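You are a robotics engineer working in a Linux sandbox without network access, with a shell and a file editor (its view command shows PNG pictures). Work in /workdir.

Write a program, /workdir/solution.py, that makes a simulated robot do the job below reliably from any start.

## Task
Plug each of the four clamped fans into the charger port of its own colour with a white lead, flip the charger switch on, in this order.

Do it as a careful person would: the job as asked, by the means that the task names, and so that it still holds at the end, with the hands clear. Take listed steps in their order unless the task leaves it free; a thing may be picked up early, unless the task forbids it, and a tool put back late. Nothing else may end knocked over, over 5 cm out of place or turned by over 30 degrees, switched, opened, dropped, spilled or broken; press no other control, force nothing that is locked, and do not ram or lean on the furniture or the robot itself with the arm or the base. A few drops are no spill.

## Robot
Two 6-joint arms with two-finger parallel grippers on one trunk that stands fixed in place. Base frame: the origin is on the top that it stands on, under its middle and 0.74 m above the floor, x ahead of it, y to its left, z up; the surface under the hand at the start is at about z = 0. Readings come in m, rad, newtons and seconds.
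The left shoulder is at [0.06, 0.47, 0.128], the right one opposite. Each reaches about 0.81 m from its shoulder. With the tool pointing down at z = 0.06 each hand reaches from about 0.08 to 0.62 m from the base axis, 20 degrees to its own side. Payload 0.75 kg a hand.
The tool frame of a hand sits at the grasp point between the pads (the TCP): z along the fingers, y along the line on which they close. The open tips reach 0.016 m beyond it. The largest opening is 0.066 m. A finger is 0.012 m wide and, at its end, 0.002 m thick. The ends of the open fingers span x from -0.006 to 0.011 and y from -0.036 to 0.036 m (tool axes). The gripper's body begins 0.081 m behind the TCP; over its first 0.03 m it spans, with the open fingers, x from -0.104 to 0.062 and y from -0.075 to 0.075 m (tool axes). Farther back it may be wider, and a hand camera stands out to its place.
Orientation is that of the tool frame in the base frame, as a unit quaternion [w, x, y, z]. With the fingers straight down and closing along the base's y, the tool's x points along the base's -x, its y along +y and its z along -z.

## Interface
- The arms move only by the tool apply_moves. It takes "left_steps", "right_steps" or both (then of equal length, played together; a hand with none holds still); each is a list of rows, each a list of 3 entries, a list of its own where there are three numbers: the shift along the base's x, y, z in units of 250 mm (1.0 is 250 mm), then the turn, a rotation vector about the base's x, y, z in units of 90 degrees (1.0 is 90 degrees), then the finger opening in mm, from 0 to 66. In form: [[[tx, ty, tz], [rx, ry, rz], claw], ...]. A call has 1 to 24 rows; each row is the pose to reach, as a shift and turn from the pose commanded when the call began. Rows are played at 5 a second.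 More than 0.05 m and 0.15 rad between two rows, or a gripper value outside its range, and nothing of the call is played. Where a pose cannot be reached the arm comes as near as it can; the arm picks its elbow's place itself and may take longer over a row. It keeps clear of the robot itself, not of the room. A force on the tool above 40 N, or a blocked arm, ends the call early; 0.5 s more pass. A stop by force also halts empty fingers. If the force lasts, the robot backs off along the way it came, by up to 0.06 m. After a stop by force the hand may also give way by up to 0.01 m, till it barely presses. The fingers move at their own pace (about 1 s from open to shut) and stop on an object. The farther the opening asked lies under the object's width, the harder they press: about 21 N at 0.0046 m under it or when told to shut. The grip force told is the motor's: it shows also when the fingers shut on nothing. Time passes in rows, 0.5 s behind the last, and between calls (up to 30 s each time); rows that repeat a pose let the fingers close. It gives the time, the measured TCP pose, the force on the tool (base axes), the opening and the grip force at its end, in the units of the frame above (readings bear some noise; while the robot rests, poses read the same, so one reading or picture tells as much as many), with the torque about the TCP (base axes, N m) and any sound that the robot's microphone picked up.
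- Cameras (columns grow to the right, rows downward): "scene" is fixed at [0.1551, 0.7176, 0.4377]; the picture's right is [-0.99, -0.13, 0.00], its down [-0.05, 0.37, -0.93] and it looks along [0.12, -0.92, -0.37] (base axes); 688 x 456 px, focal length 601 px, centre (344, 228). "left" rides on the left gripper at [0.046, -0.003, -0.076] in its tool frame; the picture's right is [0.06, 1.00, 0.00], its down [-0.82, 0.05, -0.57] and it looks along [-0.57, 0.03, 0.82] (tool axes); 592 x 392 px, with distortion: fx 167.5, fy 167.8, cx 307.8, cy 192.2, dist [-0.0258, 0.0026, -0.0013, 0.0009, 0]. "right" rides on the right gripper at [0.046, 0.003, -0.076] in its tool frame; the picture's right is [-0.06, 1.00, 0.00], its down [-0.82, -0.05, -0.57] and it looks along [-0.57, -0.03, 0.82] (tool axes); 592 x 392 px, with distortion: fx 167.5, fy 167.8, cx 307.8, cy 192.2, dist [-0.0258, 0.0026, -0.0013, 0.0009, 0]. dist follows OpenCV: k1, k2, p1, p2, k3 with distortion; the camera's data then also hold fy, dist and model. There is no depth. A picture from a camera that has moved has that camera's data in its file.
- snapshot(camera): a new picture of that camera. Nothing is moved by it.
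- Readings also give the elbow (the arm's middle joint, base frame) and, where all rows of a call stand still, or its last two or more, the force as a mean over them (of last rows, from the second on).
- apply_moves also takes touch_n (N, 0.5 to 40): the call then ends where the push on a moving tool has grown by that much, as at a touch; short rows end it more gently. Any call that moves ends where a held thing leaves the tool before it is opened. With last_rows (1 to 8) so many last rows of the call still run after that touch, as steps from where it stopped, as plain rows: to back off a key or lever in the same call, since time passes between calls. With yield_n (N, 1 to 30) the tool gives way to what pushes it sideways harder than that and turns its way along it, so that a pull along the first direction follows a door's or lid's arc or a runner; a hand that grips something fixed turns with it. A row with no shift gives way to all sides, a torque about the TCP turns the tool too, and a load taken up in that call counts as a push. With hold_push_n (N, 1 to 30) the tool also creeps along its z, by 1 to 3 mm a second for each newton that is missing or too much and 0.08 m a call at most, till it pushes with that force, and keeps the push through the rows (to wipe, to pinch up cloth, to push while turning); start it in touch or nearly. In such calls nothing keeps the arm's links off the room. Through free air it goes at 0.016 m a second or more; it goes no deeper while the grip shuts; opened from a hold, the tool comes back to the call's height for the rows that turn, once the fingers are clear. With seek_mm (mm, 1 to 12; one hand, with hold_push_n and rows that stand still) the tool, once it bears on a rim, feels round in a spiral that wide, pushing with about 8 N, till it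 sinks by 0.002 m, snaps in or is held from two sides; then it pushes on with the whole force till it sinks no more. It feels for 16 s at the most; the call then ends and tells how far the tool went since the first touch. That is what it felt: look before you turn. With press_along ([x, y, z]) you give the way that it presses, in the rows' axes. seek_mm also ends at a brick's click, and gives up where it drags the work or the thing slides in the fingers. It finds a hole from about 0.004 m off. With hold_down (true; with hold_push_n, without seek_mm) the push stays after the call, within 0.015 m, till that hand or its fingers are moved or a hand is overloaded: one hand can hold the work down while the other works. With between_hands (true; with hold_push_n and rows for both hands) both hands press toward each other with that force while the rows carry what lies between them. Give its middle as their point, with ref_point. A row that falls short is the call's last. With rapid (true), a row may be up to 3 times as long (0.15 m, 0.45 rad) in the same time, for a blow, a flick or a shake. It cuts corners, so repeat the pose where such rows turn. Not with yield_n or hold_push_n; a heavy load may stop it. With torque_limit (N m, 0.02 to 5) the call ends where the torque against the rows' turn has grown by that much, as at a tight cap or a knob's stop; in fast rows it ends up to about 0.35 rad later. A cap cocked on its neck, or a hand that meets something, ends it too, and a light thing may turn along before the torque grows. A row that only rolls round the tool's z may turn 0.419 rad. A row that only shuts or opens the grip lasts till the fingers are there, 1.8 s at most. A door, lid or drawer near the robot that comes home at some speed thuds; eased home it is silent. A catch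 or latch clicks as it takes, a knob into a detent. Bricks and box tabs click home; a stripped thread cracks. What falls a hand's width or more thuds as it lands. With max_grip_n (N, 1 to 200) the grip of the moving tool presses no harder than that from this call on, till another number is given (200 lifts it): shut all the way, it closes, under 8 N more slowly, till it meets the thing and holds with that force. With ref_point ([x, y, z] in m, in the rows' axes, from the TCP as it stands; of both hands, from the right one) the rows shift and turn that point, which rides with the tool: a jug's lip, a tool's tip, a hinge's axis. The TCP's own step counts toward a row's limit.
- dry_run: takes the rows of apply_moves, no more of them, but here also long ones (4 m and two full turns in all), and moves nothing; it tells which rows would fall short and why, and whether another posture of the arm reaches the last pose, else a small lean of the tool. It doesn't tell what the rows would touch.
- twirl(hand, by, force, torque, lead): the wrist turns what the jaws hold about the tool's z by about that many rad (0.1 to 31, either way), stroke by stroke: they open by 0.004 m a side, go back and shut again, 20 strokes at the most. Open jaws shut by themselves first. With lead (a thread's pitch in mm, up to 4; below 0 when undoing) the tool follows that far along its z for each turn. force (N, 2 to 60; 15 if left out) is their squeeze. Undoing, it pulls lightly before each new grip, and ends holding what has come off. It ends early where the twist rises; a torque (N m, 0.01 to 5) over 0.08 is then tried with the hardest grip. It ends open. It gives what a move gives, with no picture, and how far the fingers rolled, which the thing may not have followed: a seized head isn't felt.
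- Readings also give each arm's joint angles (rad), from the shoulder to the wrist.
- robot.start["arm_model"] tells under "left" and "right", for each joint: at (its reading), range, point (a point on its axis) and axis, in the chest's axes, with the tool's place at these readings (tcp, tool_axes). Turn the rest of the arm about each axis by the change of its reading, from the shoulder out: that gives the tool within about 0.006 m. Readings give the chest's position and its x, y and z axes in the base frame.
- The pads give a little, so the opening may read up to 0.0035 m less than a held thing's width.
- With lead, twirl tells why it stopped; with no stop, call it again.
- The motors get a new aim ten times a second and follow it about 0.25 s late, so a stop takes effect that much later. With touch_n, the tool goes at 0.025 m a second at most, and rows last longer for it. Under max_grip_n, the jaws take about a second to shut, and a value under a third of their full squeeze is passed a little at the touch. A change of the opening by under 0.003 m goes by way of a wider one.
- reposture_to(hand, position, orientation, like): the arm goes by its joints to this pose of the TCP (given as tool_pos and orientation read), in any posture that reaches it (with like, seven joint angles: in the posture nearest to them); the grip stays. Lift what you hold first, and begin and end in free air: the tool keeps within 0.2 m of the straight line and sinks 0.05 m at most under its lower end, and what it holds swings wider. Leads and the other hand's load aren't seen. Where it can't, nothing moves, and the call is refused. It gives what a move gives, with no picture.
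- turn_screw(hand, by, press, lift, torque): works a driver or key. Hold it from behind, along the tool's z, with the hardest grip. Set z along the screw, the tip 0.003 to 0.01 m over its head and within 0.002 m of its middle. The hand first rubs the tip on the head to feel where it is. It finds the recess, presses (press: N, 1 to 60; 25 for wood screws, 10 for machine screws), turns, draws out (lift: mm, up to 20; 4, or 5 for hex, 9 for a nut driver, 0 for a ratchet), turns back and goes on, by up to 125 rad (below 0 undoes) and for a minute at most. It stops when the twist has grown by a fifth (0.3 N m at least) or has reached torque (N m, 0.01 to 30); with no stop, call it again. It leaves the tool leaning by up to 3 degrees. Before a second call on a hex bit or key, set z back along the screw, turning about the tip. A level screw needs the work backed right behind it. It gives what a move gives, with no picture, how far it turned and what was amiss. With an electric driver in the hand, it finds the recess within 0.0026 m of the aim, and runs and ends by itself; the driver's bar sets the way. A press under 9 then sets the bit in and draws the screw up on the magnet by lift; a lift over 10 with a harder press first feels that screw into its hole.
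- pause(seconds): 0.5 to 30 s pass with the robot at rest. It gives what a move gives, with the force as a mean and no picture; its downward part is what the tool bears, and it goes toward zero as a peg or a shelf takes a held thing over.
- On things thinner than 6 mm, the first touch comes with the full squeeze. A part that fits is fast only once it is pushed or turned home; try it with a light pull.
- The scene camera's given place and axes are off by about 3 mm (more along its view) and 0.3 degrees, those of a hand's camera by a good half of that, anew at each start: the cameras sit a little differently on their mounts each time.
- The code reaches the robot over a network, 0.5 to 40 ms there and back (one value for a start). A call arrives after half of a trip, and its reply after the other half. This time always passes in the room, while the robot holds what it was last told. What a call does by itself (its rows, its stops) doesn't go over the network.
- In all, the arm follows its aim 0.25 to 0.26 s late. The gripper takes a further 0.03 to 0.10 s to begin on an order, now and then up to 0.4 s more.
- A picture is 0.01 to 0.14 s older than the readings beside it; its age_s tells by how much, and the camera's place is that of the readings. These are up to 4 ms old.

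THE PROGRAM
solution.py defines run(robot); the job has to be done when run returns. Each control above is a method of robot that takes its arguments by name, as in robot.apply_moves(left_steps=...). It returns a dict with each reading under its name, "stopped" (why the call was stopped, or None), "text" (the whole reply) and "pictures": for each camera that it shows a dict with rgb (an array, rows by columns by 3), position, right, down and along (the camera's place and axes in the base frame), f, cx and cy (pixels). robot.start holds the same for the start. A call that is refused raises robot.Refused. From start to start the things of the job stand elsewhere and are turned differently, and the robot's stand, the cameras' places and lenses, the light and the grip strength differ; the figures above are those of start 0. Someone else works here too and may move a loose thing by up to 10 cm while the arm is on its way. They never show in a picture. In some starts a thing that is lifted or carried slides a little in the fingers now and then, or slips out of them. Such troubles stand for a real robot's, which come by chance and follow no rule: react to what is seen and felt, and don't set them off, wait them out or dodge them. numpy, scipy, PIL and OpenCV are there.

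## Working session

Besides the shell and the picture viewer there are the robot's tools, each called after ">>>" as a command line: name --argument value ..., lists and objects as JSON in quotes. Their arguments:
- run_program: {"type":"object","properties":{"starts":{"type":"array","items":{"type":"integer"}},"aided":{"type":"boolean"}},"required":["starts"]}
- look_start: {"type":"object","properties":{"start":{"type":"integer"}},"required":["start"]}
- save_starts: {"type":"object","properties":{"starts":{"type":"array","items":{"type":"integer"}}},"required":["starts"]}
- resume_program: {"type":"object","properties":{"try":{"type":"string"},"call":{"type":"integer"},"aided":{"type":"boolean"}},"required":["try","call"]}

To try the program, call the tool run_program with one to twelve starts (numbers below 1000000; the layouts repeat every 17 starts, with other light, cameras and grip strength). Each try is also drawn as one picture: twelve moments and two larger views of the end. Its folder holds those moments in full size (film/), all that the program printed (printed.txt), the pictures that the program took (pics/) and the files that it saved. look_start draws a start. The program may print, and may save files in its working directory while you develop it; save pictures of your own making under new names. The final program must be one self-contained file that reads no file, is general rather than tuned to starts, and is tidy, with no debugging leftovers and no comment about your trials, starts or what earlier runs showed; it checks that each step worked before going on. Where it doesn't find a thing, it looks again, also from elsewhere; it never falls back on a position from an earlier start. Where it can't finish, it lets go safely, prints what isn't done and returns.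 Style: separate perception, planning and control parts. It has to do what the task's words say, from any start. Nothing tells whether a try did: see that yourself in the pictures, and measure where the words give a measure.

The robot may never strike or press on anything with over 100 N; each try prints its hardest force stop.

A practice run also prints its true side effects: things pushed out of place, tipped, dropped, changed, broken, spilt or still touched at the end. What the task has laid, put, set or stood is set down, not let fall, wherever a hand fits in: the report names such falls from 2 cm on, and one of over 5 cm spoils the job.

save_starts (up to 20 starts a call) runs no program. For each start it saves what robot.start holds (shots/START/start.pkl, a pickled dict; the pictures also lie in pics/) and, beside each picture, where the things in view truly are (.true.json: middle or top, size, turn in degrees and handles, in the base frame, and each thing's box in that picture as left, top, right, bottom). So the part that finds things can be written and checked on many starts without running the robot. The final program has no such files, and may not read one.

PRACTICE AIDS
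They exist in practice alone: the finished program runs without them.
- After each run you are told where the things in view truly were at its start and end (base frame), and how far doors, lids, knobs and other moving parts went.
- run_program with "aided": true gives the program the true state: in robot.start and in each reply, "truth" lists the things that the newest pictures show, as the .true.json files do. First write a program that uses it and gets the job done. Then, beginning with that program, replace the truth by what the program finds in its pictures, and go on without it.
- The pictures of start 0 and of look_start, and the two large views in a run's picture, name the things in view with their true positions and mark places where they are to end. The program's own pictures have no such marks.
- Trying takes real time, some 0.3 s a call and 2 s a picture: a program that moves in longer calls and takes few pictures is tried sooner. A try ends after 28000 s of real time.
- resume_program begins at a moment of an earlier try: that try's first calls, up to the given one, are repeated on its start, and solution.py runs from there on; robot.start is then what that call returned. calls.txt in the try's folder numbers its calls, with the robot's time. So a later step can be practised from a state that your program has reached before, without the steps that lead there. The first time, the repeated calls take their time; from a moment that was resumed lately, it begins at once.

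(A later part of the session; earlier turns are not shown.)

```bash
cd /workdir && ls && wc -l src/*.py dev/*.py && cat dev/build.py && cat src/00_head.py src/10_shapes.py
```

```text
dev
exp
pics
runs
shots
solution.py
src
start0
view
   152 src/00_head.py
   151 src/10_shapes.py
   192 src/20_picture.py
   156 src/30_map.py
    83 src/35_rig.py
   202 src/40_table.py
    66 src/60_eyes.py
   216 src/65_plan.py
   158 src/70_arm.py
   217 src/80_job.py
    13 dev/an1.py
    17 dev/an2.py
    31 dev/an3.py
    58 dev/ba.py
     9 dev/build.py
   144 dev/cal.py
    11 dev/col.py
    67 dev/fing.py
    32 dev/hook.py
    20 dev/joints.py
    82 dev/lib0.py
    14 dev/mont.py
    37 dev/over.py
    15 dev/pics.py
    34 dev/rec.py
    13 dev/show.py
    24 dev/t_cal.py
    22 dev/t_map.py
    14 dev/t_plan.py
    31 dev/t_play.py
    15 dev/t_rig.py
    21 dev/t_tab.py
    50 dev/tri.py
     9 dev/zoom.py
  2376 total
"""build.py [final | EXPERIMENT.py]: concatenate src/*.py into solution.py"""
import sys,glob
def source(): return ''.join(open(f).read() for f in sorted(glob.glob('/workdir/src/*.py')))
if __name__=='__main__':
    text=source(); arg=sys.argv[1] if len(sys.argv)>1 else None
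    if arg!='final':
        if arg: text+='\n\n'+open(arg).read()
        text+='\n\n'+open('/workdir/dev/hook.py').read()
    open('/workdir/solution.py','w').write(text); compile(text,'solution.py','exec'); print('built',len(text.splitlines()),'lines')
"""Plug each clamped fan into the charger port of its colour, then switch the charger on.

The hand cameras are fitted to the known shapes of the charger and the fans. That tells where
these stand and calibrates both arms, which then put in one plug after another under sight.
"""
from collections import namedtuple
from dataclasses import dataclass
from itertools import permutations, product

import cv2
import numpy as np
from scipy import ndimage

MM = 0.001
SIDES = ("left", "right")


class Trouble(Exception):
    """A step did not work; the message says what was seen or felt."""


# ======================================================================================
# Geometry
# ======================================================================================

def pose(turn=None, at=(0.0, 0.0, 0.0)):
    out = np.eye(4)
    if turn is not None:
        out[:3, :3] = turn
    out[:3, 3] = at
    return out


def rotation(vector):
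    return cv2.Rodrigues(np.asarray(vector, float))[0]


def rotation_vector(turn):
    return cv2.Rodrigues(np.ascontiguousarray(turn))[0].ravel()


def nearest_rotation(matrix):
    left, _, right = np.linalg.svd(matrix)
    return left @ right


def from_quaternion(quaternion):
    w, axis = quaternion[0], np.asarray(quaternion[1:], float)
    size = np.linalg.norm(axis)
    return rotation(axis / max(size, 1e-12) * 2 * np.arctan2(size, w))


def shift(x=0.0, y=0.0, z=0.0):
    return pose(at=(x, y, z))


def twist(vector):
    """The pose made of a shift (first three numbers) and a rotation vector (last three)."""
    return pose(rotation(vector[3:]), vector[:3])


def untwist(placed):
    return np.r_[placed[:3, 3], rotation_vector(placed[:3, :3])]


def on_table(x, y, heading, z=0.0):
    return pose(rotation((0, 0, heading)), (x, y, z))


def inverse(placed):
    return pose(placed[:3, :3].T, -placed[:3, :3].T @ placed[:3, 3])


def carry(placed, points):
    return np.asarray(points, float) @ placed[:3, :3].T + placed[:3, 3]


def gap(target, start):
    """Shift and rotation vector, in base axes, that take one pose to another."""
    return np.r_[target[:3, 3] - start[:3, 3], rotation_vector(target[:3, :3] @ start[:3, :3].T)]


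def heading_of(placed):
    return np.arctan2(placed[1, 0], placed[0, 0])


def wrap(angle):
    return (angle + np.pi) % (2 * np.pi) - np.pi


def unit(vectors):
    return vectors / (np.linalg.norm(vectors, axis=-1, keepdims=True) + 1e-12)


def hand_pose(at, heading=0.0, lean=0.0):
    """The tool pointing down, leaned so that the fingers point towards the heading."""
    down = np.diag([-1.0, 1.0, -1.0])
    return pose(rotation((0, 0, heading)) @ rotation((0, -lean, 0)) @ down, at)


class Kinematics:
    """One arm's joints, from the model that the robot gives."""

    def __init__(self, model, chest):
        self.used = [k for k, axis in enumerate(model["axis"]) if np.linalg.norm(axis) > 0.5]
        self.zero = np.array(model["at"])[self.used]
        self.limits = np.array(model["range"])[self.used]
        self.points = carry(chest, np.array(model["point"])[self.used])
        self.axes = unit(np.array(model["axis"])[self.used]) @ chest[:3, :3].T
        self.tool = chest @ pose(nearest_rotation(np.array(model["tool_axes"]).T), model["tcp"])

    def _links(self, joints):
        links = [np.eye(4)]
        for axis, point, angle in zip(self.axes, self.points, joints - self.zero):
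            turn = rotation(axis * angle)
            links.append(links[-1] @ pose(turn, point - turn @ point))
        return np.array(links)

    def forward(self, joints):
        return self._links(joints)[-1] @ self.tool

    def jacobian(self, joints):
        links = self._links(joints)
        tool = links[-1] @ self.tool
        axes = np.einsum("kij,kj->ki", links[:-1, :3, :3], self.axes)
        return np.vstack([np.cross(axes, tool[:3, 3] - self._pivots(links)).T, axes.T]), tool

    def _pivots(self, links):
        return np.einsum("kij,kj->ki", links[:-1, :3, :3], self.points) + links[:-1, :3, 3]

    def pivots(self, joints):
        return self._pivots(self._links(joints))

    def solve(self, target, near):
        """Joint angles for a tool pose, found from a nearby posture, and whether they reach it."""
        joints = np.array(near, float)
        for _ in range(40):
            jacobian, tool = self.jacobian(joints)
            miss = gap(target, tool)
            if np.abs(miss).max() < 1e-6:
                return joints, True
            step = np.linalg.solve(jacobian.T @ jacobian + 1e-5 * np.eye(6), jacobian.T @ miss)
            joints = np.clip(joints + step * min(1.0, 0.4 / np.abs(step).max()), *self.limits.T)
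        return joints, False


def read_joints(reply, side, kinematics):
    """An arm's joint angles; the tool's position sharpens their coarse readings."""
    rough = np.array(reply[f"{side}_joint angles"])[kinematics.used]
    jacobian, tool = kinematics.jacobian(rough)
    slopes, miss = jacobian[:3], np.array(reply[f"{side}_tool_pos"]) - tool[:3, 3]
    return rough + slopes.T @ np.linalg.solve(slopes @ slopes.T + 0.01 * np.eye(3), miss)


# ======================================================================================
# Perception: what the things look like
# ======================================================================================

GREEN, WHITE, PINK, PURPLE, YELLOW, BLUE, BROWN, RED, HOLE, BLACK = (1 << k for k in range(10))
COLOURS = {"pink": PINK, "purple": PURPLE, "yellow": YELLOW, "blue": BLUE}
COLOURED = PINK | PURPLE | YELLOW | BLUE

# A straight edge: its ends, a way that leads out of the thing, the radius of its rounding,
# and the colours that may be seen on its inner and outer side.
Edge = namedtuple("Edge", "start end outward radius inside outside")


class Block:
    """A box with rounded edges; what shows of it is its outline."""

    def __init__(self, low, high, radius, inside, outside):
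        self.low, self.high = (np.array(low) + radius) * MM, (np.array(high) - radius) * MM
        self.look = radius * MM, inside, outside

    def edges(self, eye):
        for along, first, second in product(range(3), (-1, 1), (-1, 1)):
            i, j = (along + 1) % 3, (along + 2) % 3
            outward = np.zeros(3)
            outward[[i, j]] = first, second
            start = np.where(outward > 0, self.high, self.low)
            facing = outward * (eye - start) > 0
            if facing[i] != facing[j]:
                end = start.copy()
                start[along], end[along] = self.low[along] + 0.7 * MM, self.high[along] - 0.7 * MM
                yield Edge(start, end, outward, *self.look)

    def covers(self, eye, points):
        """Whether the lines of sight through these points meet the block."""
        margin = self.look[0] + 0.3 * MM
        crossings = (np.array([self.low - margin, self.high + margin])[:, None] - eye) / (points - eye + 1e-12)
        return crossings.min(0).max(1) < crossings.max(0).min(1)


class Outline:
    """The common outline of some blocks."""

    PIECES = 16

    def __init__(self, *blocks):
        self.blocks = blocks

    def edges(self, eye):
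        for block in self.blocks:
            for edge in block.edges(eye):
                ends = np.linspace(edge.start, edge.end, self.PIECES + 1)
                middles = (ends[1:] + ends[:-1]) / 2 + unit(edge.outward) * edge.radius
                free = ~np.any([other.covers(eye, middles) for other in self.blocks if other is not block], axis=0)
                for (run,) in ndimage.find_objects(ndimage.label(free)[0]):
                    yield edge._replace(start=ends[run.start], end=ends[run.stop])


class Patch:
    """A rectangle on a face, given by its middle and two half sides (first x second: outward)."""

    def __init__(self, middle, first, second, inside, outside, corner):
        self.middle, self.first, self.second = (np.array(v) * MM for v in (middle, first, second))
        self.look = 0.0, inside, outside
        self.corner = corner * MM

    def edges(self, eye):
        if unit(eye - self.middle) @ unit(np.cross(self.first, self.second)) < 0.15:
            return
        for sign, (out, along) in product((-1, 1), permutations((self.first, self.second))):
            along = along - unit(along) * self.corner
            middle = self.middle + sign * out
            yield Edge(middle - along, middle + along, sign * out, *self.look)


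class Line:
    """An edge that shows from wherever it is looked at."""

    def __init__(self, start, end, outward, inside, outside):
        self.edge = Edge(np.array(start) * MM, np.array(end) * MM, np.array(outward, float),
                         0.0, inside, outside)

    def edges(self, eye):
        yield self.edge


# Sizes in mm. The charger and a fan have their origin on the table under the middle of the face
# with the sockets, x into that face, z up. A plug has it in the middle of its body, x to its tip.
CHARGER_HALF_WIDTH, CHARGER_DEPTH, CHARGER_HEIGHT = 95.15, 90.4, 59.6
PORT_PLACES, PORT_HEIGHT, PORT_HALF = (63.0, 21.0, -21.0, -63.0), 32.4, (6.55, 2.8)
FAN_SOCKET_HEIGHT, FAN_SOCKET_HALF = 48.9, (4.8, 1.7)
FAN_HALF_WIDTH, FAN_HANDLE_TOP, PLATE_HALF_WIDTH = 21.25, 61.4, 41.8
PLUG_HALF_LENGTH, SLEEVE_LENGTH, SLEEVE_RADIUS, CABLE_LENGTH = 13.0, 7.0, 3.0, 330.0

PlugKind = namedtuple("PlugKind", "name half_width half_height blade blade_half")
WIDE = PlugKind("wide", 8.5, 4.85, 9.0, (6.0, 2.25))
NARROW = PlugKind("narrow", 6.5, 4.35, 7.0, (4.2, 1.3))
KINDS = (NARROW, WIDE)


def charger_shape(port_colours):
    shape = [Block((0, -CHARGER_HALF_WIDTH, 0), (CHARGER_DEPTH, CHARGER_HALF_WIDTH, CHARGER_HEIGHT),
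                   3.0, WHITE, GREEN | BROWN)]
    for y, name in zip(PORT_PLACES, port_colours):
        colour = COLOURS[name]
        shape += [
            Patch((0, y, 36.0), (0, 0, 19.6), (0, 18.0, 0), colour, WHITE, 3.0),
            Patch((0, y, PORT_HEIGHT), (0, 0, PORT_HALF[1]), (0, PORT_HALF[0], 0), HOLE, colour, 1.0),
            Patch((9.8, y, CHARGER_HEIGHT), (8.15, 0, 0), (0, 17.9, 0), colour, WHITE, 2.0)]
    return shape


def fan_shape(name):
    colour = COLOURS[name]
    return [
        Patch((0, 0, FAN_SOCKET_HEIGHT), (0, 0, FAN_SOCKET_HALF[1]), (0, FAN_SOCKET_HALF[0], 0),
              HOLE, colour, 0.7),
        Block((0, -FAN_HALF_WIDTH, 36.9), (45, FAN_HALF_WIDTH, FAN_HANDLE_TOP), 5.4,
              colour, GREEN | BROWN | WHITE),
        Block((12.3, -PLATE_HALF_WIDTH, 0), (199, PLATE_HALF_WIDTH, 5.8), 0.0, BROWN, GREEN),
        Line((40.2, -28, 5.8), (40.2, 28, 5.8), (0, 0, -1), WHITE, BROWN)]


def plug_shape(kind, behind=GREEN, seated=False):
    half = np.array([PLUG_HALF_LENGTH, kind.half_width, kind.half_height])
    blade, sleeve = np.array([0, *kind.blade_half]), np.array([0, SLEEVE_RADIUS, SLEEVE_RADIUS])
    blocks = [Block(-half, half, 1.15, WHITE, behind),
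              Block(-sleeve - (half[0] + SLEEVE_LENGTH, 0, 0), sleeve, 0.9 * SLEEVE_RADIUS, WHITE, behind),
              Block(-blade, blade + (half[0] + kind.blade, 0, 0), 0.4, WHITE | COLOURED | BLACK, behind)]
    return [Outline(*blocks[:2 if seated else 3])]


def plug_tip(kind):
    return np.array([(PLUG_HALF_LENGTH + kind.blade) * MM, 0.0, 0.0])


FINGER_TIP_REAR, FINGER_TIP_FRONT = (7.3, 0.0, 16.9), (-1.5, 0.0, 16.8)


def finger_shape(opening):
    """The fingers' outline near their tips, in the tool frame."""
    shape = []
    for side in (-1, 1):
        for start, end, outward in ((FINGER_TIP_REAR, FINGER_TIP_FRONT, (0, -1, 0.3)),
                                    (FINGER_TIP_FRONT, (-20.07, 5.12, -34.31), (-1, -1, 0)),
                                    ((8.35, 2.29, 16.13), (16.48, 20.19, -24.83), (1, 0, 0.3))):
            mirror, apart = np.array([1, side, 1]), np.array([0, side * opening / MM / 2, 0])
            shape.append(Line(start * mirror + apart, end * mirror + apart, outward * mirror,
                              BLACK, GREEN | WHITE | COLOURED))
    return shape
```

```bash
cd /workdir && cat src/20_picture.py src/30_map.py
```

```text
# ======================================================================================
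# Perception: pictures
# ======================================================================================

def white_balance(rgb):
    """Channel gains that make the bright, pale parts of a picture grey."""
    pixels = rgb.reshape(-1, 3).astype(np.float32)
    most, least = pixels.max(1), pixels.min(1)
    pale = pixels[(most - least < 0.27 * most) & (most > 110) & (most < 250)]
    if len(pale) < 200:
        return np.ones(3, np.float32)
    return 1 / np.median(pale / pale.mean(1, keepdims=True), axis=0)


def name_colours(image):
    """For each pixel, the set of colours (as bits) that it may have."""
    hue, sat, val = cv2.split(cv2.cvtColor(cv2.GaussianBlur(image, (0, 0), 0.6) / 255,
                                           cv2.COLOR_RGB2HSV))
    tests = {
        GREEN: (hue > 110) & (hue < 178) & (sat > 0.14) & (val > 0.1),
        WHITE: (sat < 0.16) & (val > 0.3),
        PINK: (hue > 310) & (hue < 356) & (sat > 0.16) & (sat < 0.6) & (val > 0.28),
        PURPLE: (hue > 235) & (hue < 290) & (sat > 0.16) & (val > 0.25),
        YELLOW: (hue > 42) & (hue < 72) & (sat > 0.3) & (val > 0.28),
        BLUE: (hue > 188) & (hue < 222) & (sat > 0.28) & (val > 0.25),
        BROWN: ((hue < 38) | (hue > 352)) & (sat > 0.22) & (val < 0.6) & (val > 0.08),
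        RED: ((hue < 14) | (hue > 348)) & (sat > 0.58) & (val > 0.35),
        HOLE: val < 0.6 * cv2.dilate(val, np.ones((9, 9))),
        BLACK: (val < 0.3) & (sat < 0.45)}
    names = np.zeros(hue.shape, np.int16)
    for colour, passed in tests.items():
        names[passed] |= colour
    return names


def paleness(image):
    """For each pixel, from 0 to 1, how far it stands out white from the table round it."""
    least = image.min(2)
    ground = cv2.morphologyEx(cv2.GaussianBlur(least, (0, 0), 1.0), cv2.MORPH_OPEN, np.ones((51, 51)))
    contrast = (least - cv2.blur(ground, (15, 15))) / (least + 30)
    return np.clip(2.2 * contrast - 0.35, 0, 1) * np.clip(4.0 * least / (image.max(2) + 1) - 1.6, 0, 1)


# Model points (in the thing's own frame) matched to edges in a picture: where each edge was
# found, its normal in the picture, and how many points were looked for.
Matches = namedtuple("Matches", "points pixels normals tried")


class Picture:
    """One picture, with the camera's pose as read and as it is believed to be."""

    def __init__(self, data, gains):
        self.image = data["rgb"].astype(np.float32) * gains.astype(np.float32)
        self.colours, self.pale = name_colours(self.image), paleness(self.image)
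        self.read_pose = pose(nearest_rotation(np.c_[data["right"], data["down"], data["along"]]),
                              data["position"])
        self.pose = self.read_pose
        self.focal = np.array([data["f"], data.get("fy", data["f"])], float)
        self.centre = np.array([data["cx"], data["cy"]], float)
        self.distortion = np.array(data.get("dist", np.zeros(5)), float)
        self.size = np.array(self.colours.shape[::-1])

    def depth(self, points):
        return (points - self.pose[:3, 3]) @ self.pose[:3, 2]

    def project(self, points):
        local = (points - self.pose[:3, 3]) @ self.pose[:3, :3]
        flat = np.clip(local[..., :2] / np.maximum(local[..., 2:], 1e-4), -3, 3)
        x, y = flat[..., 0], flat[..., 1]
        k1, k2, p1, p2, k3 = self.distortion
        r2 = x * x + y * y
        scale = 1 + r2 * (k1 + r2 * (k2 + r2 * k3))
        return np.stack([x * scale + 2 * p1 * x * y + p2 * (r2 + 2 * x * x),
                         y * scale + p1 * (r2 + 2 * y * y) + 2 * p2 * x * y], -1) * self.focal + self.centre

    def inside(self, points, border=4):
        pixels = self.project(points)
        return (self.depth(points) > 0.02) & (pixels > border).all(-1) & (pixels < self.size - 1 - border).all(-1)

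    def pixel_size(self, point):
        """How many metres a pixel spans at a point."""
        return self.depth(point) / self.focal[0]

    def on_plane(self, pixels, height):
        """Where the rays through these pixels meet a level plane."""
        matrix = np.array([[self.focal[0], 0, self.centre[0]], [0, self.focal[1], self.centre[1]], [0, 0, 1]])
        flat = cv2.undistortPoints(np.array(pixels, float).reshape(-1, 1, 2), matrix, self.distortion)[:, 0]
        rays = np.c_[flat, np.ones(len(flat))] @ self.pose[:3, :3].T
        return self.pose[:3, 3] + rays * ((height - self.pose[2, 3]) / np.minimum(rays[:, 2:], -1e-6))

    def sample(self, layer, points, smooth=cv2.INTER_NEAREST):
        """A layer's values where a 2-D array of points shows; 0 outside the picture."""
        pixels = np.where(self.depth(points)[..., None] > 0.02, self.project(points), -9).astype(np.float32)
        return cv2.remap(layer, pixels[..., 0], pixels[..., 1], smooth)

    def slopes(self, points, normals):
        """How fast each point's image crosses its edge as the point moves (pixels per metre)."""
        here = self.project(points)
        return np.stack([((self.project(points + step) - here) * normals).sum(1) / 1e-5
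                         for step in 1e-5 * np.eye(3)], 1)

    def match(self, shape, placed, reach, spacing=2.5):
        """Look for a shape's edges within `reach` pixels of where it is expected."""
        eye = carry(inverse(placed), self.pose[:3, 3])
        edges = [edge for part in shape for edge in part.edges(eye)]
        if not edges:
            return Matches(np.zeros((0, 3)), np.zeros((0, 2)), np.zeros((0, 2)), 0)
        start, end, outward, radius, inside, outside = map(np.array, zip(*edges))
        lengths = np.linalg.norm(self.project(carry(placed, start)) - self.project(carry(placed, end)), axis=1)
        counts = np.clip(lengths / spacing, 1, 30).astype(int)
        which = np.repeat(np.arange(len(edges)), counts)
        part = np.concatenate([(np.arange(count) + 0.5) / count for count in counts])
        along = (end - start)[which]
        points = start[which] + along * part[:, None]
        across = unit(np.cross(along, points - eye))
        across *= np.sign((across * outward[which]).sum(1))[:, None]
        points = points + across * radius[which, None]

        pixels = self.project(carry(placed, points))
        tangent = unit(self.project(carry(placed, points + 0.01 * along)) - pixels)
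        normals = np.c_[tangent[:, 1], -tangent[:, 0]]
        outwards = self.project(carry(placed, points + 1e-4 * across)) - pixels
        normals *= np.sign((outwards * normals).sum(1))[:, None]
        offsets, found = self._find_steps(pixels, normals, inside[which], outside[which], reach)
        shown = self.inside(carry(placed, points))
        found &= shown
        return Matches(points[found], (pixels + normals * offsets[:, None])[found], normals[found], shown.sum())

    def _find_steps(self, pixels, normals, inside, outside, reach):
        """Along each normal, the sharpest nearby step from the inner to the outer colour."""
        offsets = np.arange(-reach - 3, reach + 3.01, 0.5)
        lines = (pixels[:, None] + normals[:, None] * offsets[None, :, None]).astype(np.float32)
        values = cv2.remap(self.image, lines[..., 0], lines[..., 1], cv2.INTER_CUBIC)
        names = cv2.remap(self.colours, lines[..., 0], lines[..., 1], cv2.INTER_NEAREST)
        steep = np.zeros(names.shape)
        steep[:, 2:-2] = np.linalg.norm(values[:, 4:] - values[:, :-4], axis=2)

        def moved(rows, by):
            return rows[..., 6 + by:len(offsets) - 6 + by]

        before, here, after = moved(steep, -1), moved(steep, 0), moved(steep, 1)
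        fits = (moved(names, -2) | moved(names, -3) | moved(names, -4)) & inside[:, None] > 0
        fits &= (moved(names, 3) | moved(names, 4) | moved(names, 5)) & outside[:, None] > 0
        fits &= (here >= before) & (here > after) & (here > 12)
        score = fits * here * np.exp(-(moved(offsets, 0) / reach) ** 2)
        best = np.arange(len(score)), score.argmax(1)
        bend = np.minimum(before[best] - 2 * here[best] + after[best], -1e-6)
        fine = np.clip(0.25 * (before[best] - after[best]) / bend, -0.25, 0.25)
        return moved(offsets, 0)[best[1]] + fine, score[best] > 0

    def misses(self, matches, placed):
        """For each match, how far (pixels) the found edge lies beyond the model's."""
        return ((matches.pixels - self.project(carry(placed, matches.points))) * matches.normals).sum(1)


def edge_weights(misses, reach):
    """Weights (1 / pixels squared) that let stray matches count for little."""
    scale = max(0.4, reach / 5)
    return 1 / (1 + (misses / scale) ** 2) / (1.5 * scale) ** 2


def narrowing(reach):
    """Search ranges, in pixels, from a given one down to the finest."""
    ranges = []
    while reach > 2.6:
        ranges.append(round(reach * 2) / 2)
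        reach *= 0.6
    return ranges + [2.0, 2.0]


# A fitted pose, the share of the looked-for edge points that agree with it, and their number.
Fit = namedtuple("Fit", "pose share count")


def fit_pose(picture, shape, expected, spread, reach, start=None):
    """Fit a shape to a picture; `spread` is the doubt in its pose, in its own axes."""
    stiffness = np.diag(1 / np.asarray(spread, float) ** 2)
    change = np.zeros(6) if start is None else untwist(inverse(expected) @ start)
    for now in narrowing(reach):
        matches = picture.match(shape, expected @ twist(change), now, spacing=1.5)
        for _ in range(3):
            placed = expected @ twist(change)
            misses = picture.misses(matches, placed)
            slopes = picture.slopes(carry(placed, matches.points), matches.normals) @ expected[:3, :3]
            rows = np.c_[slopes, np.cross(matches.points @ rotation(change[3:]).T, slopes)]
            weighted = rows.T * edge_weights(misses, now)
            change = change + np.linalg.solve(weighted @ rows + stiffness, weighted @ misses - stiffness @ change)
    placed = expected @ twist(change)
    good = np.exp(-(picture.misses(matches, placed) / 0.9) ** 2).sum()
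    return Fit(placed, good / max(matches.tried, 1), good)


# ======================================================================================
# Perception: where the fixed things stand, and where the hands truly are
# ======================================================================================

class Calibration:
    """A Kalman filter over the arms' errors and the places of the charger and the fans.

    An arm's error is an offset of its foot, of each joint and of its hand, and a small rest that
    changes with the posture.
    """

    FOOT, JOINTS, HAND, REST = (slice(6 * k, 6 * k + 6) for k in range(4))
    ARM_SPREAD = np.repeat([8 * MM, 0.012, 0.03, 0.045, 1.5 * MM, 0.01, 0.3 * MM, 0.0025], 3)
    THINGS = ("charger", *COLOURS)

    def __init__(self, kinematics):
        self.kinematics = kinematics
        self.index = {side: np.arange(24) + 24 * k for k, side in enumerate(SIDES)}
        self.index.update({name: np.arange(3) + 48 + 3 * k for k, name in enumerate(self.THINGS)})
        self.state = np.zeros(48 + 3 * len(self.THINGS))
        self.mean = self.state.copy()
        spread = np.r_[self.ARM_SPREAD, self.ARM_SPREAD, np.tile([0.04, 0.04, 0.15], len(self.THINGS))]
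        self.covariance = np.diag(spread ** 2)
        self.mounts, self.shapes, self.last_joints = {}, {}, {}
        self.ports = None

    def remount(self, side, mount):
        """Take a better place of the camera on its hand; the camera itself stays where it is."""
        hand = self.index[side][self.HAND]
        self.state[hand] = self.mean[hand] = untwist(twist(self.state[hand]) @ self.mounts[side] @ inverse(mount))
        self.mounts[side] = mount

    def anchor(self):
        """Take the charger's place as exact, so that all that is measured later refers to it."""
        index = self.index["charger"]
        shared = self.covariance[:, index]
        self.covariance = self.covariance - shared @ np.linalg.solve(shared[index] + 1e-10 * np.eye(3), shared.T)

    def add(self, name, shape, place):
        self.shapes[name] = shape
        self.state[self.index[name]] = self.mean[self.index[name]] = place

    def thing(self, name):
        return on_table(*self.state[self.index[name]])

    def socket(self, colour, kind):
        """The mouth of the socket that takes this colour's plug of this kind; x points into it."""
        if kind is NARROW:
            return self.thing(colour) @ shift(z=FAN_SOCKET_HEIGHT * MM)
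        return self.thing("charger") @ shift(y=PORT_PLACES[self.ports.index(colour)] * MM, z=PORT_HEIGHT * MM)

    def seat(self, colour, kind):
        """The pose of a plug that is home in that socket."""
        return self.socket(colour, kind) @ shift(x=-PLUG_HALF_LENGTH * MM)

    def _foot(self, side, errors):
        shoulder = shift(*self.kinematics[side].points[1])
        return shoulder @ twist(errors[self.FOOT]) @ inverse(shoulder)

    def _hand(self, side, joints, errors):
        return (self._foot(side, errors) @ self.kinematics[side].forward(joints + errors[self.JOINTS])
                @ twist(errors[self.HAND] + errors[self.REST]))

    def hand(self, side, joints):
        """Where the hand truly is at these joint readings."""
        return self._hand(side, joints, self.state[self.index[side]])

    def joints(self, side, target, near):
        """The joint readings at which the hand truly has this pose, and whether there are any."""
        errors = self.state[self.index[side]]
        plain = inverse(self._foot(side, errors)) @ target @ inverse(twist(errors[self.HAND] + errors[self.REST]))
        joints, reached = self.kinematics[side].solve(plain, near + errors[self.JOINTS])
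        return joints - errors[self.JOINTS], reached

    def _camera(self, picture):
        """Set the picture's pose from the state; give how each of the arm's errors moves it."""
        errors, mount = self.state[self.index[picture.side]], self.mounts[picture.side]
        picture.hand = self._hand(picture.side, picture.joints, errors)
        picture.pose = picture.hand @ mount
        return np.array([gap(self._hand(picture.side, picture.joints, errors + step) @ mount, picture.pose)
                         for step in 1e-4 * np.eye(24)]).T / 1e-4

    def place(self, picture):
        picture.hand = self.hand(picture.side, picture.joints)
        picture.pose = picture.hand @ self.mounts[picture.side]

    def _rows(self, picture, camera, name, matches):
        """The misses of a thing's matches and how they depend on the state."""
        placed = self.thing(name)
        points = carry(placed, matches.points)
        slopes = picture.slopes(points, matches.normals)
        rows = np.zeros((len(points), len(self.state)))
        rows[:, self.index[picture.side]] = np.c_[-slopes, np.cross(slopes, points - picture.pose[:3, 3])] @ camera
        rows[:, self.index[name]] = np.c_[slopes[:, :2], np.cross(points - placed[:3, 3], slopes)[:, 2]]
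        return picture.misses(matches, placed), rows

    def _age(self, picture):
        """Let the posture-bound rest fade by how far the arm has moved since its last picture."""
        moved = np.abs(picture.joints - self.last_joints.get(picture.side, picture.joints)).max()
        self.last_joints[picture.side] = picture.joints
        kept = 0.95 * np.exp(-moved / 0.4)
        rest = self.index[picture.side][self.REST]
        self.state[rest] *= kept
        self.mean[rest] *= kept
        self.covariance[rest, :] *= kept
        self.covariance[:, rest] *= kept
        self.covariance[rest, rest] += (1 - kept ** 2) * self.ARM_SPREAD[self.REST] ** 2

    def _settle(self, picture, matched, reach, prior, steps):
        for _ in range(steps):
            camera = self._camera(picture)
            misses, rows = map(np.concatenate, zip(*(self._rows(picture, camera, name, matches)
                                                     for name, matches in matched.items())))
            weighted = rows.T * edge_weights(misses, reach)
            information = prior + weighted @ rows
            self.state = self.state + np.linalg.solve(
                information, weighted @ misses + prior @ (self.mean - self.state))
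        return information, misses

    def learn(self, picture, reach=3.0, sightings=None):
        """Take in a picture and set its pose. Give the number of edge points that agreed.

        `sightings` are rough matches that tell which thing is which before the edges are sought.
        """
        self._age(picture)
        before, prior = self.state.copy(), np.linalg.inv(self.covariance)
        if sightings:
            self._settle(picture, sightings, 25.0, prior, 5)
        for now in narrowing(reach):
            self.place(picture)
            matched = {name: picture.match(shape, self.thing(name), now) for name, shape in self.shapes.items()}
            information, misses = self._settle(picture, matched, now, prior, 2)
        good = int((np.abs(misses) < 0.8).sum())
        picture.surprise = (self.state - self.mean) @ prior @ (self.state - self.mean)
        if good < 25 or good < 0.55 * len(misses) or picture.surprise > 120:
            self.state, good = before, 0
        else:
            self.mean, self.covariance = self.state.copy(), np.linalg.inv(information)
        self.place(picture)
        return good


def camera_mount(pictures, nominal):
    """Where a camera truly sits on its hand, from the fingers' outline in its pictures."""
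    found = []
    for picture in pictures:
        kept, picture.pose = picture.pose, nominal
        fit = fit_pose(picture, finger_shape(picture.opening), np.eye(4), [2 * MM] * 3 + [0.003] * 3, 10)
        picture.pose = kept
        if fit.count >= 60:
            found.append(untwist(fit.pose))
    if not found:
        raise Trouble("the fingers don't show in the hand camera's pictures")
    return inverse(twist(np.median(found, axis=0))) @ nominal
```

```bash
cd /workdir && cat src/35_rig.py src/40_table.py src/60_eyes.py
```

```text
# ======================================================================================
# Perception: finding the charger and the fans by their colours
# ======================================================================================

# A level rectangle of a thing (mm, its own frame) and a colour that it has or lacks.
Swatch = namedtuple("Swatch", "x y z half_x half_y colour has")


def swatches_of(name):
    if name == "charger":
        return ([Swatch(9, y, 60, 6, 12, COLOURED, True) for y in PORT_PLACES]
                + [Swatch(0, y, 36, 3, 33, COLOURED, True) for y in (-42, 42)]
                + [Swatch(33, 0, 60, 9, 81, WHITE, True), Swatch(0, 0, 6, 3, 81, WHITE, True),
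                   Swatch(-12, 0, 6, 3, 81, GREEN, True), Swatch(12, 93, 60, 6, 3, COLOURED, False),
                   Swatch(12, -93, 60, 6, 3, COLOURED, False)])
    colour = COLOURS[name]
    return [Swatch(18, 0, 60, 15, 15, colour, True), Swatch(0, 0, 42, 3, 12, colour, True),
            Swatch(-9, 0, 36, 6, 15, colour, False), Swatch(24, 33, 60, 9, 6, colour, False),
            Swatch(24, -33, 60, 9, 6, colour, False), Swatch(51, 0, 60, 3, 15, colour, False),
            Swatch(78, 0, 60, 9, 15, colour | BLACK, True), Swatch(24, 0, 6, 9, 36, BROWN | colour, True),
            Swatch(21, 0, 6, 6, 39, GREEN, False)]


def search_table(picture, names):
    """For each thing, how well its swatches fit (0 to 1) at their best place, and that place."""
    cell = 3
    xs, ys = np.arange(200, 750, cell), np.arange(-700, 700, cell)
    best = {name: (0.0, None) for name in names}
    for heading in np.radians([0, -8, 8, -18, 18]):
        turn = on_table(0, 0, heading)
        layers = {}
        for name in names:
            logs, swatches = 0.0, swatches_of(name)
            for x, y, z, half_x, half_y, colour, has in swatches:
                if z not in layers:
                    grid = np.stack(np.meshgrid(xs, ys, [z], indexing="ij"), -1)[:, :, 0]
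                    layers[z] = picture.sample(picture.colours, carry(turn, grid * MM))
                size = half_y // cell * 2 + 1, half_x // cell * 2 + 1
                share = cv2.blur((layers[z] & colour > 0).astype(np.float32), size)
                logs = logs + np.roll(np.log(0.02 + (share if has else 1 - share)), (-x // cell, -y // cell), (0, 1))
            score = cv2.GaussianBlur(np.exp(logs / len(swatches)), (0, 0), 0.7) - 0.05 * abs(heading)
            i, j = np.unravel_index(score.argmax(), score.shape)
            if score[i, j] > best[name][0]:
                best[name] = score[i, j], np.r_[carry(turn, (xs[i] * MM, ys[j] * MM, 0))[:2], heading]
    return best


def port_colours(picture, place):
    """The ports' colours, in the order of PORT_PLACES."""
    patch = np.stack(np.meshgrid(np.arange(3, 16), np.arange(-12, 13), [CHARGER_HEIGHT]), -1)[:, :, 0]
    seen = [picture.sample(picture.colours, carry(on_table(*place), (patch + (0, y, 0)) * MM)) for y in PORT_PLACES]
    return max(permutations(COLOURS),
               key=lambda order: sum((names & COLOURS[name] > 0).sum() for names, name in zip(seen, order)))


def sighting(picture, place, points):
    """Rough matches that pin some points of a thing to where they show at this place."""
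    points = np.repeat(np.array(points) * MM, 2, axis=0)
    normals = np.tile(np.eye(2), (len(points) // 2, 1))
    return Matches(points, picture.project(carry(on_table(*place), points)), normals, len(points))


def spot_rig(picture, calibration):
    """Find the charger and the fans in a picture; add new ones to the calibration."""
    found = search_table(picture, calibration.THINGS)
    score, place = found.pop("charger")
    sightings = {}
    if score > 0.72:
        if "charger" not in calibration.shapes:
            calibration.ports = port_colours(picture, place)
            calibration.add("charger", charger_shape(calibration.ports), place)
        sightings["charger"] = sighting(picture, place, [(10, y, CHARGER_HEIGHT) for y in PORT_PLACES] * 3)
    if "charger" not in calibration.shapes:
        return sightings
    charger = calibration.thing("charger")
    for name, (score, place) in found.items():
        if score > 0.85 and abs(carry(inverse(charger), (*place[:2], 0))[1]) > CHARGER_HALF_WIDTH * MM:
            if name not in calibration.shapes:
                calibration.add(name, fan_shape(name), (*place[:2], heading_of(charger)))
            sightings[name] = sighting(picture, place, [(15, 0, FAN_HANDLE_TOP)] * 4)
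    return sightings


# ======================================================================================
# Perception: the leads on the table
# ======================================================================================

def unhidden(picture, points):
    """Whether points show in a hand camera's picture, behind the fingers or between them."""
    eye = carry(inverse(picture.hand), picture.pose[:3, 3])
    rays = carry(inverse(picture.hand), points) - eye
    at_tips = eye + rays * (FINGER_TIP_REAR[2] * MM - eye[2]) / np.maximum(rays[..., 2:], 1e-6)
    between = (np.abs(at_tips[..., 1]) < picture.opening / 2 - 2 * MM) & (at_tips[..., 0] > -0.12)
    return picture.inside(points, 2) & (between | (at_tips[..., 0] > 9 * MM))


class TableMap:
    """The table seen from above, each cell taken from the picture that shows it best."""

    CELL, HEIGHT = 1.25 * MM, 4 * MM

    def __init__(self, pictures, low, high):
        self.pictures, self.low = pictures, np.array(low)
        xs, ys = (np.arange(a, b, self.CELL) for a, b in zip(low, high))
        self.points = np.stack(np.meshgrid(xs, ys, [self.HEIGHT], indexing="ij"), -1)[:, :, 0]
        coarseness = np.array([self.coarseness(picture, self.points) for picture in pictures])
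        self.source, self.seen = coarseness.argmin(0), coarseness.min(0) < 1.0
        pale = np.zeros(self.seen.shape, np.float32)
        for k, picture in enumerate(pictures):
            pale = np.where(self.source == k, picture.sample(picture.pale, self.points, cv2.INTER_LINEAR), pale)
        self.pale = pale * self.seen

    @staticmethod
    def coarseness(picture, points):
        rays = picture.pose[:3, 3] - points
        distance = np.linalg.norm(rays, axis=-1)
        return np.where(unhidden(picture, points), picture.depth(points) * (distance / rays[..., 2]) ** 1.5, 9.0)

    def at(self, points, unseen=0.0):
        """The paleness at points given by x and y."""
        cells = np.moveaxis((points[..., :2] - self.low) / self.CELL, -1, 0)
        layer = np.where(self.seen, self.pale, unseen)
        return ndimage.map_coordinates(layer, cells, order=1, cval=unseen)

    def best_pictures(self, point, count):
        ranked = sorted(self.pictures, key=lambda picture: self.coarseness(picture, point))
        return [picture for picture in ranked[:count] if self.coarseness(picture, point) < 1.0]

    def lumps(self):
        """Places of white things that are too thick to be cable."""
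        disc = cv2.getStructuringElement(cv2.MORPH_ELLIPSE, (7, 7))
        thick = cv2.GaussianBlur(cv2.morphologyEx(self.pale, cv2.MORPH_OPEN, disc), (0, 0), 4.0)
        peaks = (thick == cv2.dilate(thick, np.ones((9, 9)))) & (thick > 0.42)
        return [self.points[i, j] for i, j in np.argwhere(peaks)]


@dataclass(eq=False)
class Plug:
    kind: PlugKind
    pose: np.ndarray
    quality: float

    @property
    def at(self):
        return self.pose[:3, 3]

    @property
    def tail(self):
        return carry(self.pose, (-(PLUG_HALF_LENGTH + SLEEVE_LENGTH) * MM, 0, 0))


def plug_stencil():
    """Points (plug's frame) and weights: white on the body and the cable, dark round them."""
    points, weights = [], []
    for xs, ys, weight in ((np.arange(-11, 12, 2), (-5, -2, 2, 5), 2.0), (np.arange(-33, -14, 2), (0,), 0.7),
                           (np.arange(-12, 13, 3), (-13, 13), -0.8), (np.arange(-26, -17, 2), (-7, 7), -0.6),
                           ((15, 17), (-3, 0, 3), 0.3), ((26, 29, 32), (-3, 0, 3), -0.5)):
        cells = [(x * MM, y * MM, 0) for x in xs for y in ys]
        points += cells
        weights += [weight / len(cells)] * len(cells)
    return np.array(points), np.array(weights) / 3.0


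LYING = np.array([4 * MM, 4 * MM, 0.7 * MM, 0.05, 0.03, 0.15])


def fit_lying_plug(picture, kind, placed, slack):
    """Fit a plug that lies on the table, within about `slack` of where it is expected."""
    level = on_table(placed[0, 3], placed[1, 3], heading_of(placed), kind.half_height * MM)
    reach = np.clip(slack / picture.pixel_size(level[:3, 3]), 2.5, 9.0)
    fits = [fit_pose(picture, plug_shape(kind), level, LYING, reach, level @ shift(x=along * slack))
            for along in (0.0, -0.8, 0.8)]
    return max(fits, key=lambda fit: fit.share)


def find_plugs(table, keep):
    """The loose plugs on a table map; `keep` says at which places one can lie."""
    stencil, weights = plug_stencil()
    headings = np.radians(np.arange(0, 360, 7.5))
    turned = np.array([carry(on_table(0, 0, heading), stencil) for heading in headings])
    nearby = np.array([(x * MM, y * MM, 0) for x in range(-8, 9, 2) for y in range(-8, 9, 2)])
    plugs = []
    for lump in filter(keep, table.lumps()):
        scores = table.at(lump + nearby[:, None, None] + turned[None], 0.3) @ weights
        first = scores.max(0).argmax()
        if scores.max() < 0.55:
            continue
        pictures, options = table.best_pictures(lump, 2), []
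        for way, kind in product((first, (first + len(headings) // 2) % len(headings)), (WIDE, NARROW)):
            place = lump + nearby[scores[:, way].argmax()]
            fits = [fit_lying_plug(pictures[0], kind, on_table(*place[:2], headings[way]), 3.5 * MM)]
            fits += [fit_pose(other, plug_shape(kind), fits[0].pose, LYING / 3, 3.0) for other in pictures[1:]]
            share = np.average([fit.share for fit in fits], weights=(2, 1)[:len(fits)])
            options.append(Plug(kind, fits[0].pose, 0.6 * share + 0.4 * scores[:, way].max()))
        plugs.append(max(options, key=lambda plug: plug.quality))
    kept = []
    for plug in sorted(plugs, key=lambda plug: -plug.quality):
        if plug.quality > 0.6 and all(np.linalg.norm(plug.at - other.at) > 12 * MM for other in kept):
            kept.append(plug)
    return kept


def trace_cable(table, start, ends):
    """Follow the cable from a plug. For each of the other plugs: the cost of the best way to it
    that is about as long as a cable, and that way's points."""
    step, width = 4 * MM, 900
    bends = np.radians([-21, -14, -8, -3, 0, 3, 8, 14, 21])
    places, headings = start.tail[None, :2], np.array([heading_of(start.pose) + np.pi])
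    costs, last_bends, trails = np.zeros(1), np.zeros(1), places[:, None]
    best = [(np.inf, None)] * len(ends)
    for count in range(1, int(1.15 * CABLE_LENGTH * MM / step)):
        parents = np.repeat(np.arange(len(costs)), len(bends))
        bend = np.tile(bends, len(costs))
        headings = headings[parents] + bend
        way = np.c_[np.cos(headings), np.sin(headings)]
        places = places[parents] + step * way
        dark = 1 - (table.at(places, 0.45) + table.at(places - step / 2 * way, 0.45)) / 2
        costs = costs[parents] + dark ** 2 + 1.5 * bend ** 2 + 1.5 * (bend - last_bends[parents]) ** 2
        cells = np.c_[np.round(places / (2 * MM)), np.round(wrap(headings) / 0.12)].astype(int) @ (1000003, 1009, 1)
        order = np.argsort(costs)
        chosen = order[np.sort(np.unique(cells[order], return_index=True)[1])][:width]
        places, headings, costs, last_bends = places[chosen], headings[chosen], costs[chosen], bend[chosen]
        trails = np.concatenate([trails[parents[chosen]], places[:, None]], axis=1)
        for k, end in enumerate(ends):
            total = (costs + (np.linalg.norm(places - end.tail[:2], axis=1) / (3 * MM)) ** 2
                     + (wrap(headings - heading_of(end.pose)) / 0.4) ** 2
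                     + ((count * step / MM - CABLE_LENGTH) / 8) ** 2)
            if total.min() < best[k][0]:
                best[k] = total.min(), trails[total.argmin()]
    return best


def occupancy(pictures, points):
    """From 0 to 1: whether points are white in all of the pictures that show them."""
    flat = points.reshape(1, -1, 3)
    views = np.array([np.where(unhidden(picture, flat), picture.sample(picture.pale, flat, cv2.INTER_LINEAR), 2.0)
                      for picture in pictures]).min(0)
    return np.where(views > 1.5, 0.0, views).reshape(points.shape[:-1])


@dataclass(eq=False)
class Lead:
    """What is known of a lead: where each end was last seen, its loose plugs as the newest
    look showed them, and the ends that are in the sockets of its colour."""

    places: dict
    plugs: dict
    seated: set
    colour: str = None
    failures: int = 0

    def loose(self):
        return [kind for kind in KINDS if kind not in self.seated]


def share_out(leads, plugs, table):
    """Tell which plug belongs to which lead, by the cables and by where the plugs were before."""
    narrow, wide = ([plug for plug in plugs if plug.kind is kind] for kind in KINDS)
    joined = {(start, end): cost for start in narrow if wide
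              for end, (cost, _) in zip(wide, trace_cable(table, start, wide))}

    def cost_of(lead, ends):
        cost = 0.0 if lead.seated else min(joined.get((ends[NARROW], ends[WIDE]), np.inf), 40.0)
        for kind in lead.loose():
            if ends[kind] is None:
                cost += 12.0
            elif kind in lead.places:
                moved = np.linalg.norm(ends[kind].at - lead.places[kind])
                cost += 6.0 * min(moved / 0.02, 1.0) + 20.0 * moved
                cost += 100.0 * any(np.linalg.norm(ends[kind].at - lead.places[other]) > (CABLE_LENGTH + 35) * MM
                                    for other in lead.seated)
        return cost

    def ways(kind, found):
        takers = [lead for lead in leads if kind in lead.loose()]
        padded = found + [None] * max(len(takers) - len(found), 1)
        return [dict(zip(takers, chosen)) for chosen in dict.fromkeys(permutations(padded, len(takers)))]

    best = min(product(ways(NARROW, narrow), ways(WIDE, wide)), key=lambda choice: sum(
        cost_of(lead, {kind: given.get(lead) for kind, given in zip(KINDS, choice)}) for lead in leads))
    for lead in leads:
        lead.plugs = {kind: given[lead] for kind, given in zip(KINDS, best) if given.get(lead)}
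        lead.places.update({kind: plug.at for kind, plug in lead.plugs.items()})


# ======================================================================================
# Perception: the hand cameras
# ======================================================================================

class Eyes:
    """Takes the hand cameras' pictures and keeps the calibration up to date with them."""

    def __init__(self, robot, calibration):
        self.robot, self.calibration = robot, calibration
        self.gains, self.nominal = {}, {}
        for side in SIDES:
            data = robot.start["pictures"][side]
            self.gains[side] = white_balance(data["rgb"])
            tool = calibration.kinematics[side].forward(read_joints(robot.start, side, calibration.kinematics[side]))
            self.nominal[side] = inverse(tool) @ Picture(data, self.gains[side]).read_pose
            calibration.mounts[side] = self.nominal[side]

    def take(self, arm):
        picture = Picture(self.robot.snapshot(camera=arm.side)["pictures"][arm.side], self.gains[arm.side])
        picture.side, picture.opening = arm.side, arm.width
        picture.joints = arm.kinematics.solve(picture.read_pose @ inverse(self.nominal[arm.side]), arm.joints)[0]
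        arm.joints = picture.joints
        self.calibration.place(picture)
        return picture

    def look(self, arm, reach=4.0):
        picture = self.take(arm)
        picture.agreed = self.calibration.learn(picture, reach)
        return picture

    def search(self, arm):
        """A picture in which the charger and the fans are first sought by their colours."""
        picture = self.take(arm)
        picture.sightings = spot_rig(picture, self.calibration)
        picture.agreed = self.calibration.learn(picture, 9.0, picture.sightings) if picture.sightings else 0
        return picture

    def measure_mount(self, side, pictures):
        self.calibration.remount(side, camera_mount(pictures, self.nominal[side]))

    def read_table(self, pictures, leads):
        """Make a map of the table and find the leads' loose plugs on it."""
        charger = self.calibration.thing("charger")
        table = TableMap(pictures, charger[:2, 3] - (0.38, 0.48), charger[:2, 3] + (0.03, 0.46))
        seats = [self.calibration.seat(lead.colour, kind) for lead in leads for kind in lead.seated]

        def loose_at(place):
            picture = table.best_pictures(place, 1)[0]
            return carry(inverse(charger), place)[0] < -8 * MM and all(
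                np.linalg.norm(picture.on_plane(picture.project(place), seat[2, 3])[0] - seat[:3, 3]) > 9 * MM for seat in seats)

        share_out(leads, find_plugs(table, loose_at), table)
        return table

    def held_plug(self, arm, kind, held, spread=(3 * MM, 0.6 * MM, 0.7 * MM, 0.02, 0.05, 0.03)):
        """The pose of the held plug in the hand, from a new picture."""
        picture = self.look(arm)
        shape, expected = plug_shape(kind, GREEN | BLACK | BROWN | COLOURED), picture.hand @ held
        fit = max((fit_pose(picture, shape, expected, spread, 4.0, expected @ shift(x=along * MM)) for along in (0, -3.5, 3.5)),
                  key=lambda fit: fit.share)
        note(" held", round(fit.share, 2), (untwist(inverse(expected) @ fit.pose) * 1000).round(1), picture.agreed)
        if fit.share < 0.4:
            raise Trouble(f"the {kind.name} plug doesn't show between the fingers as it should")
        return inverse(picture.hand) @ fit.pose
```

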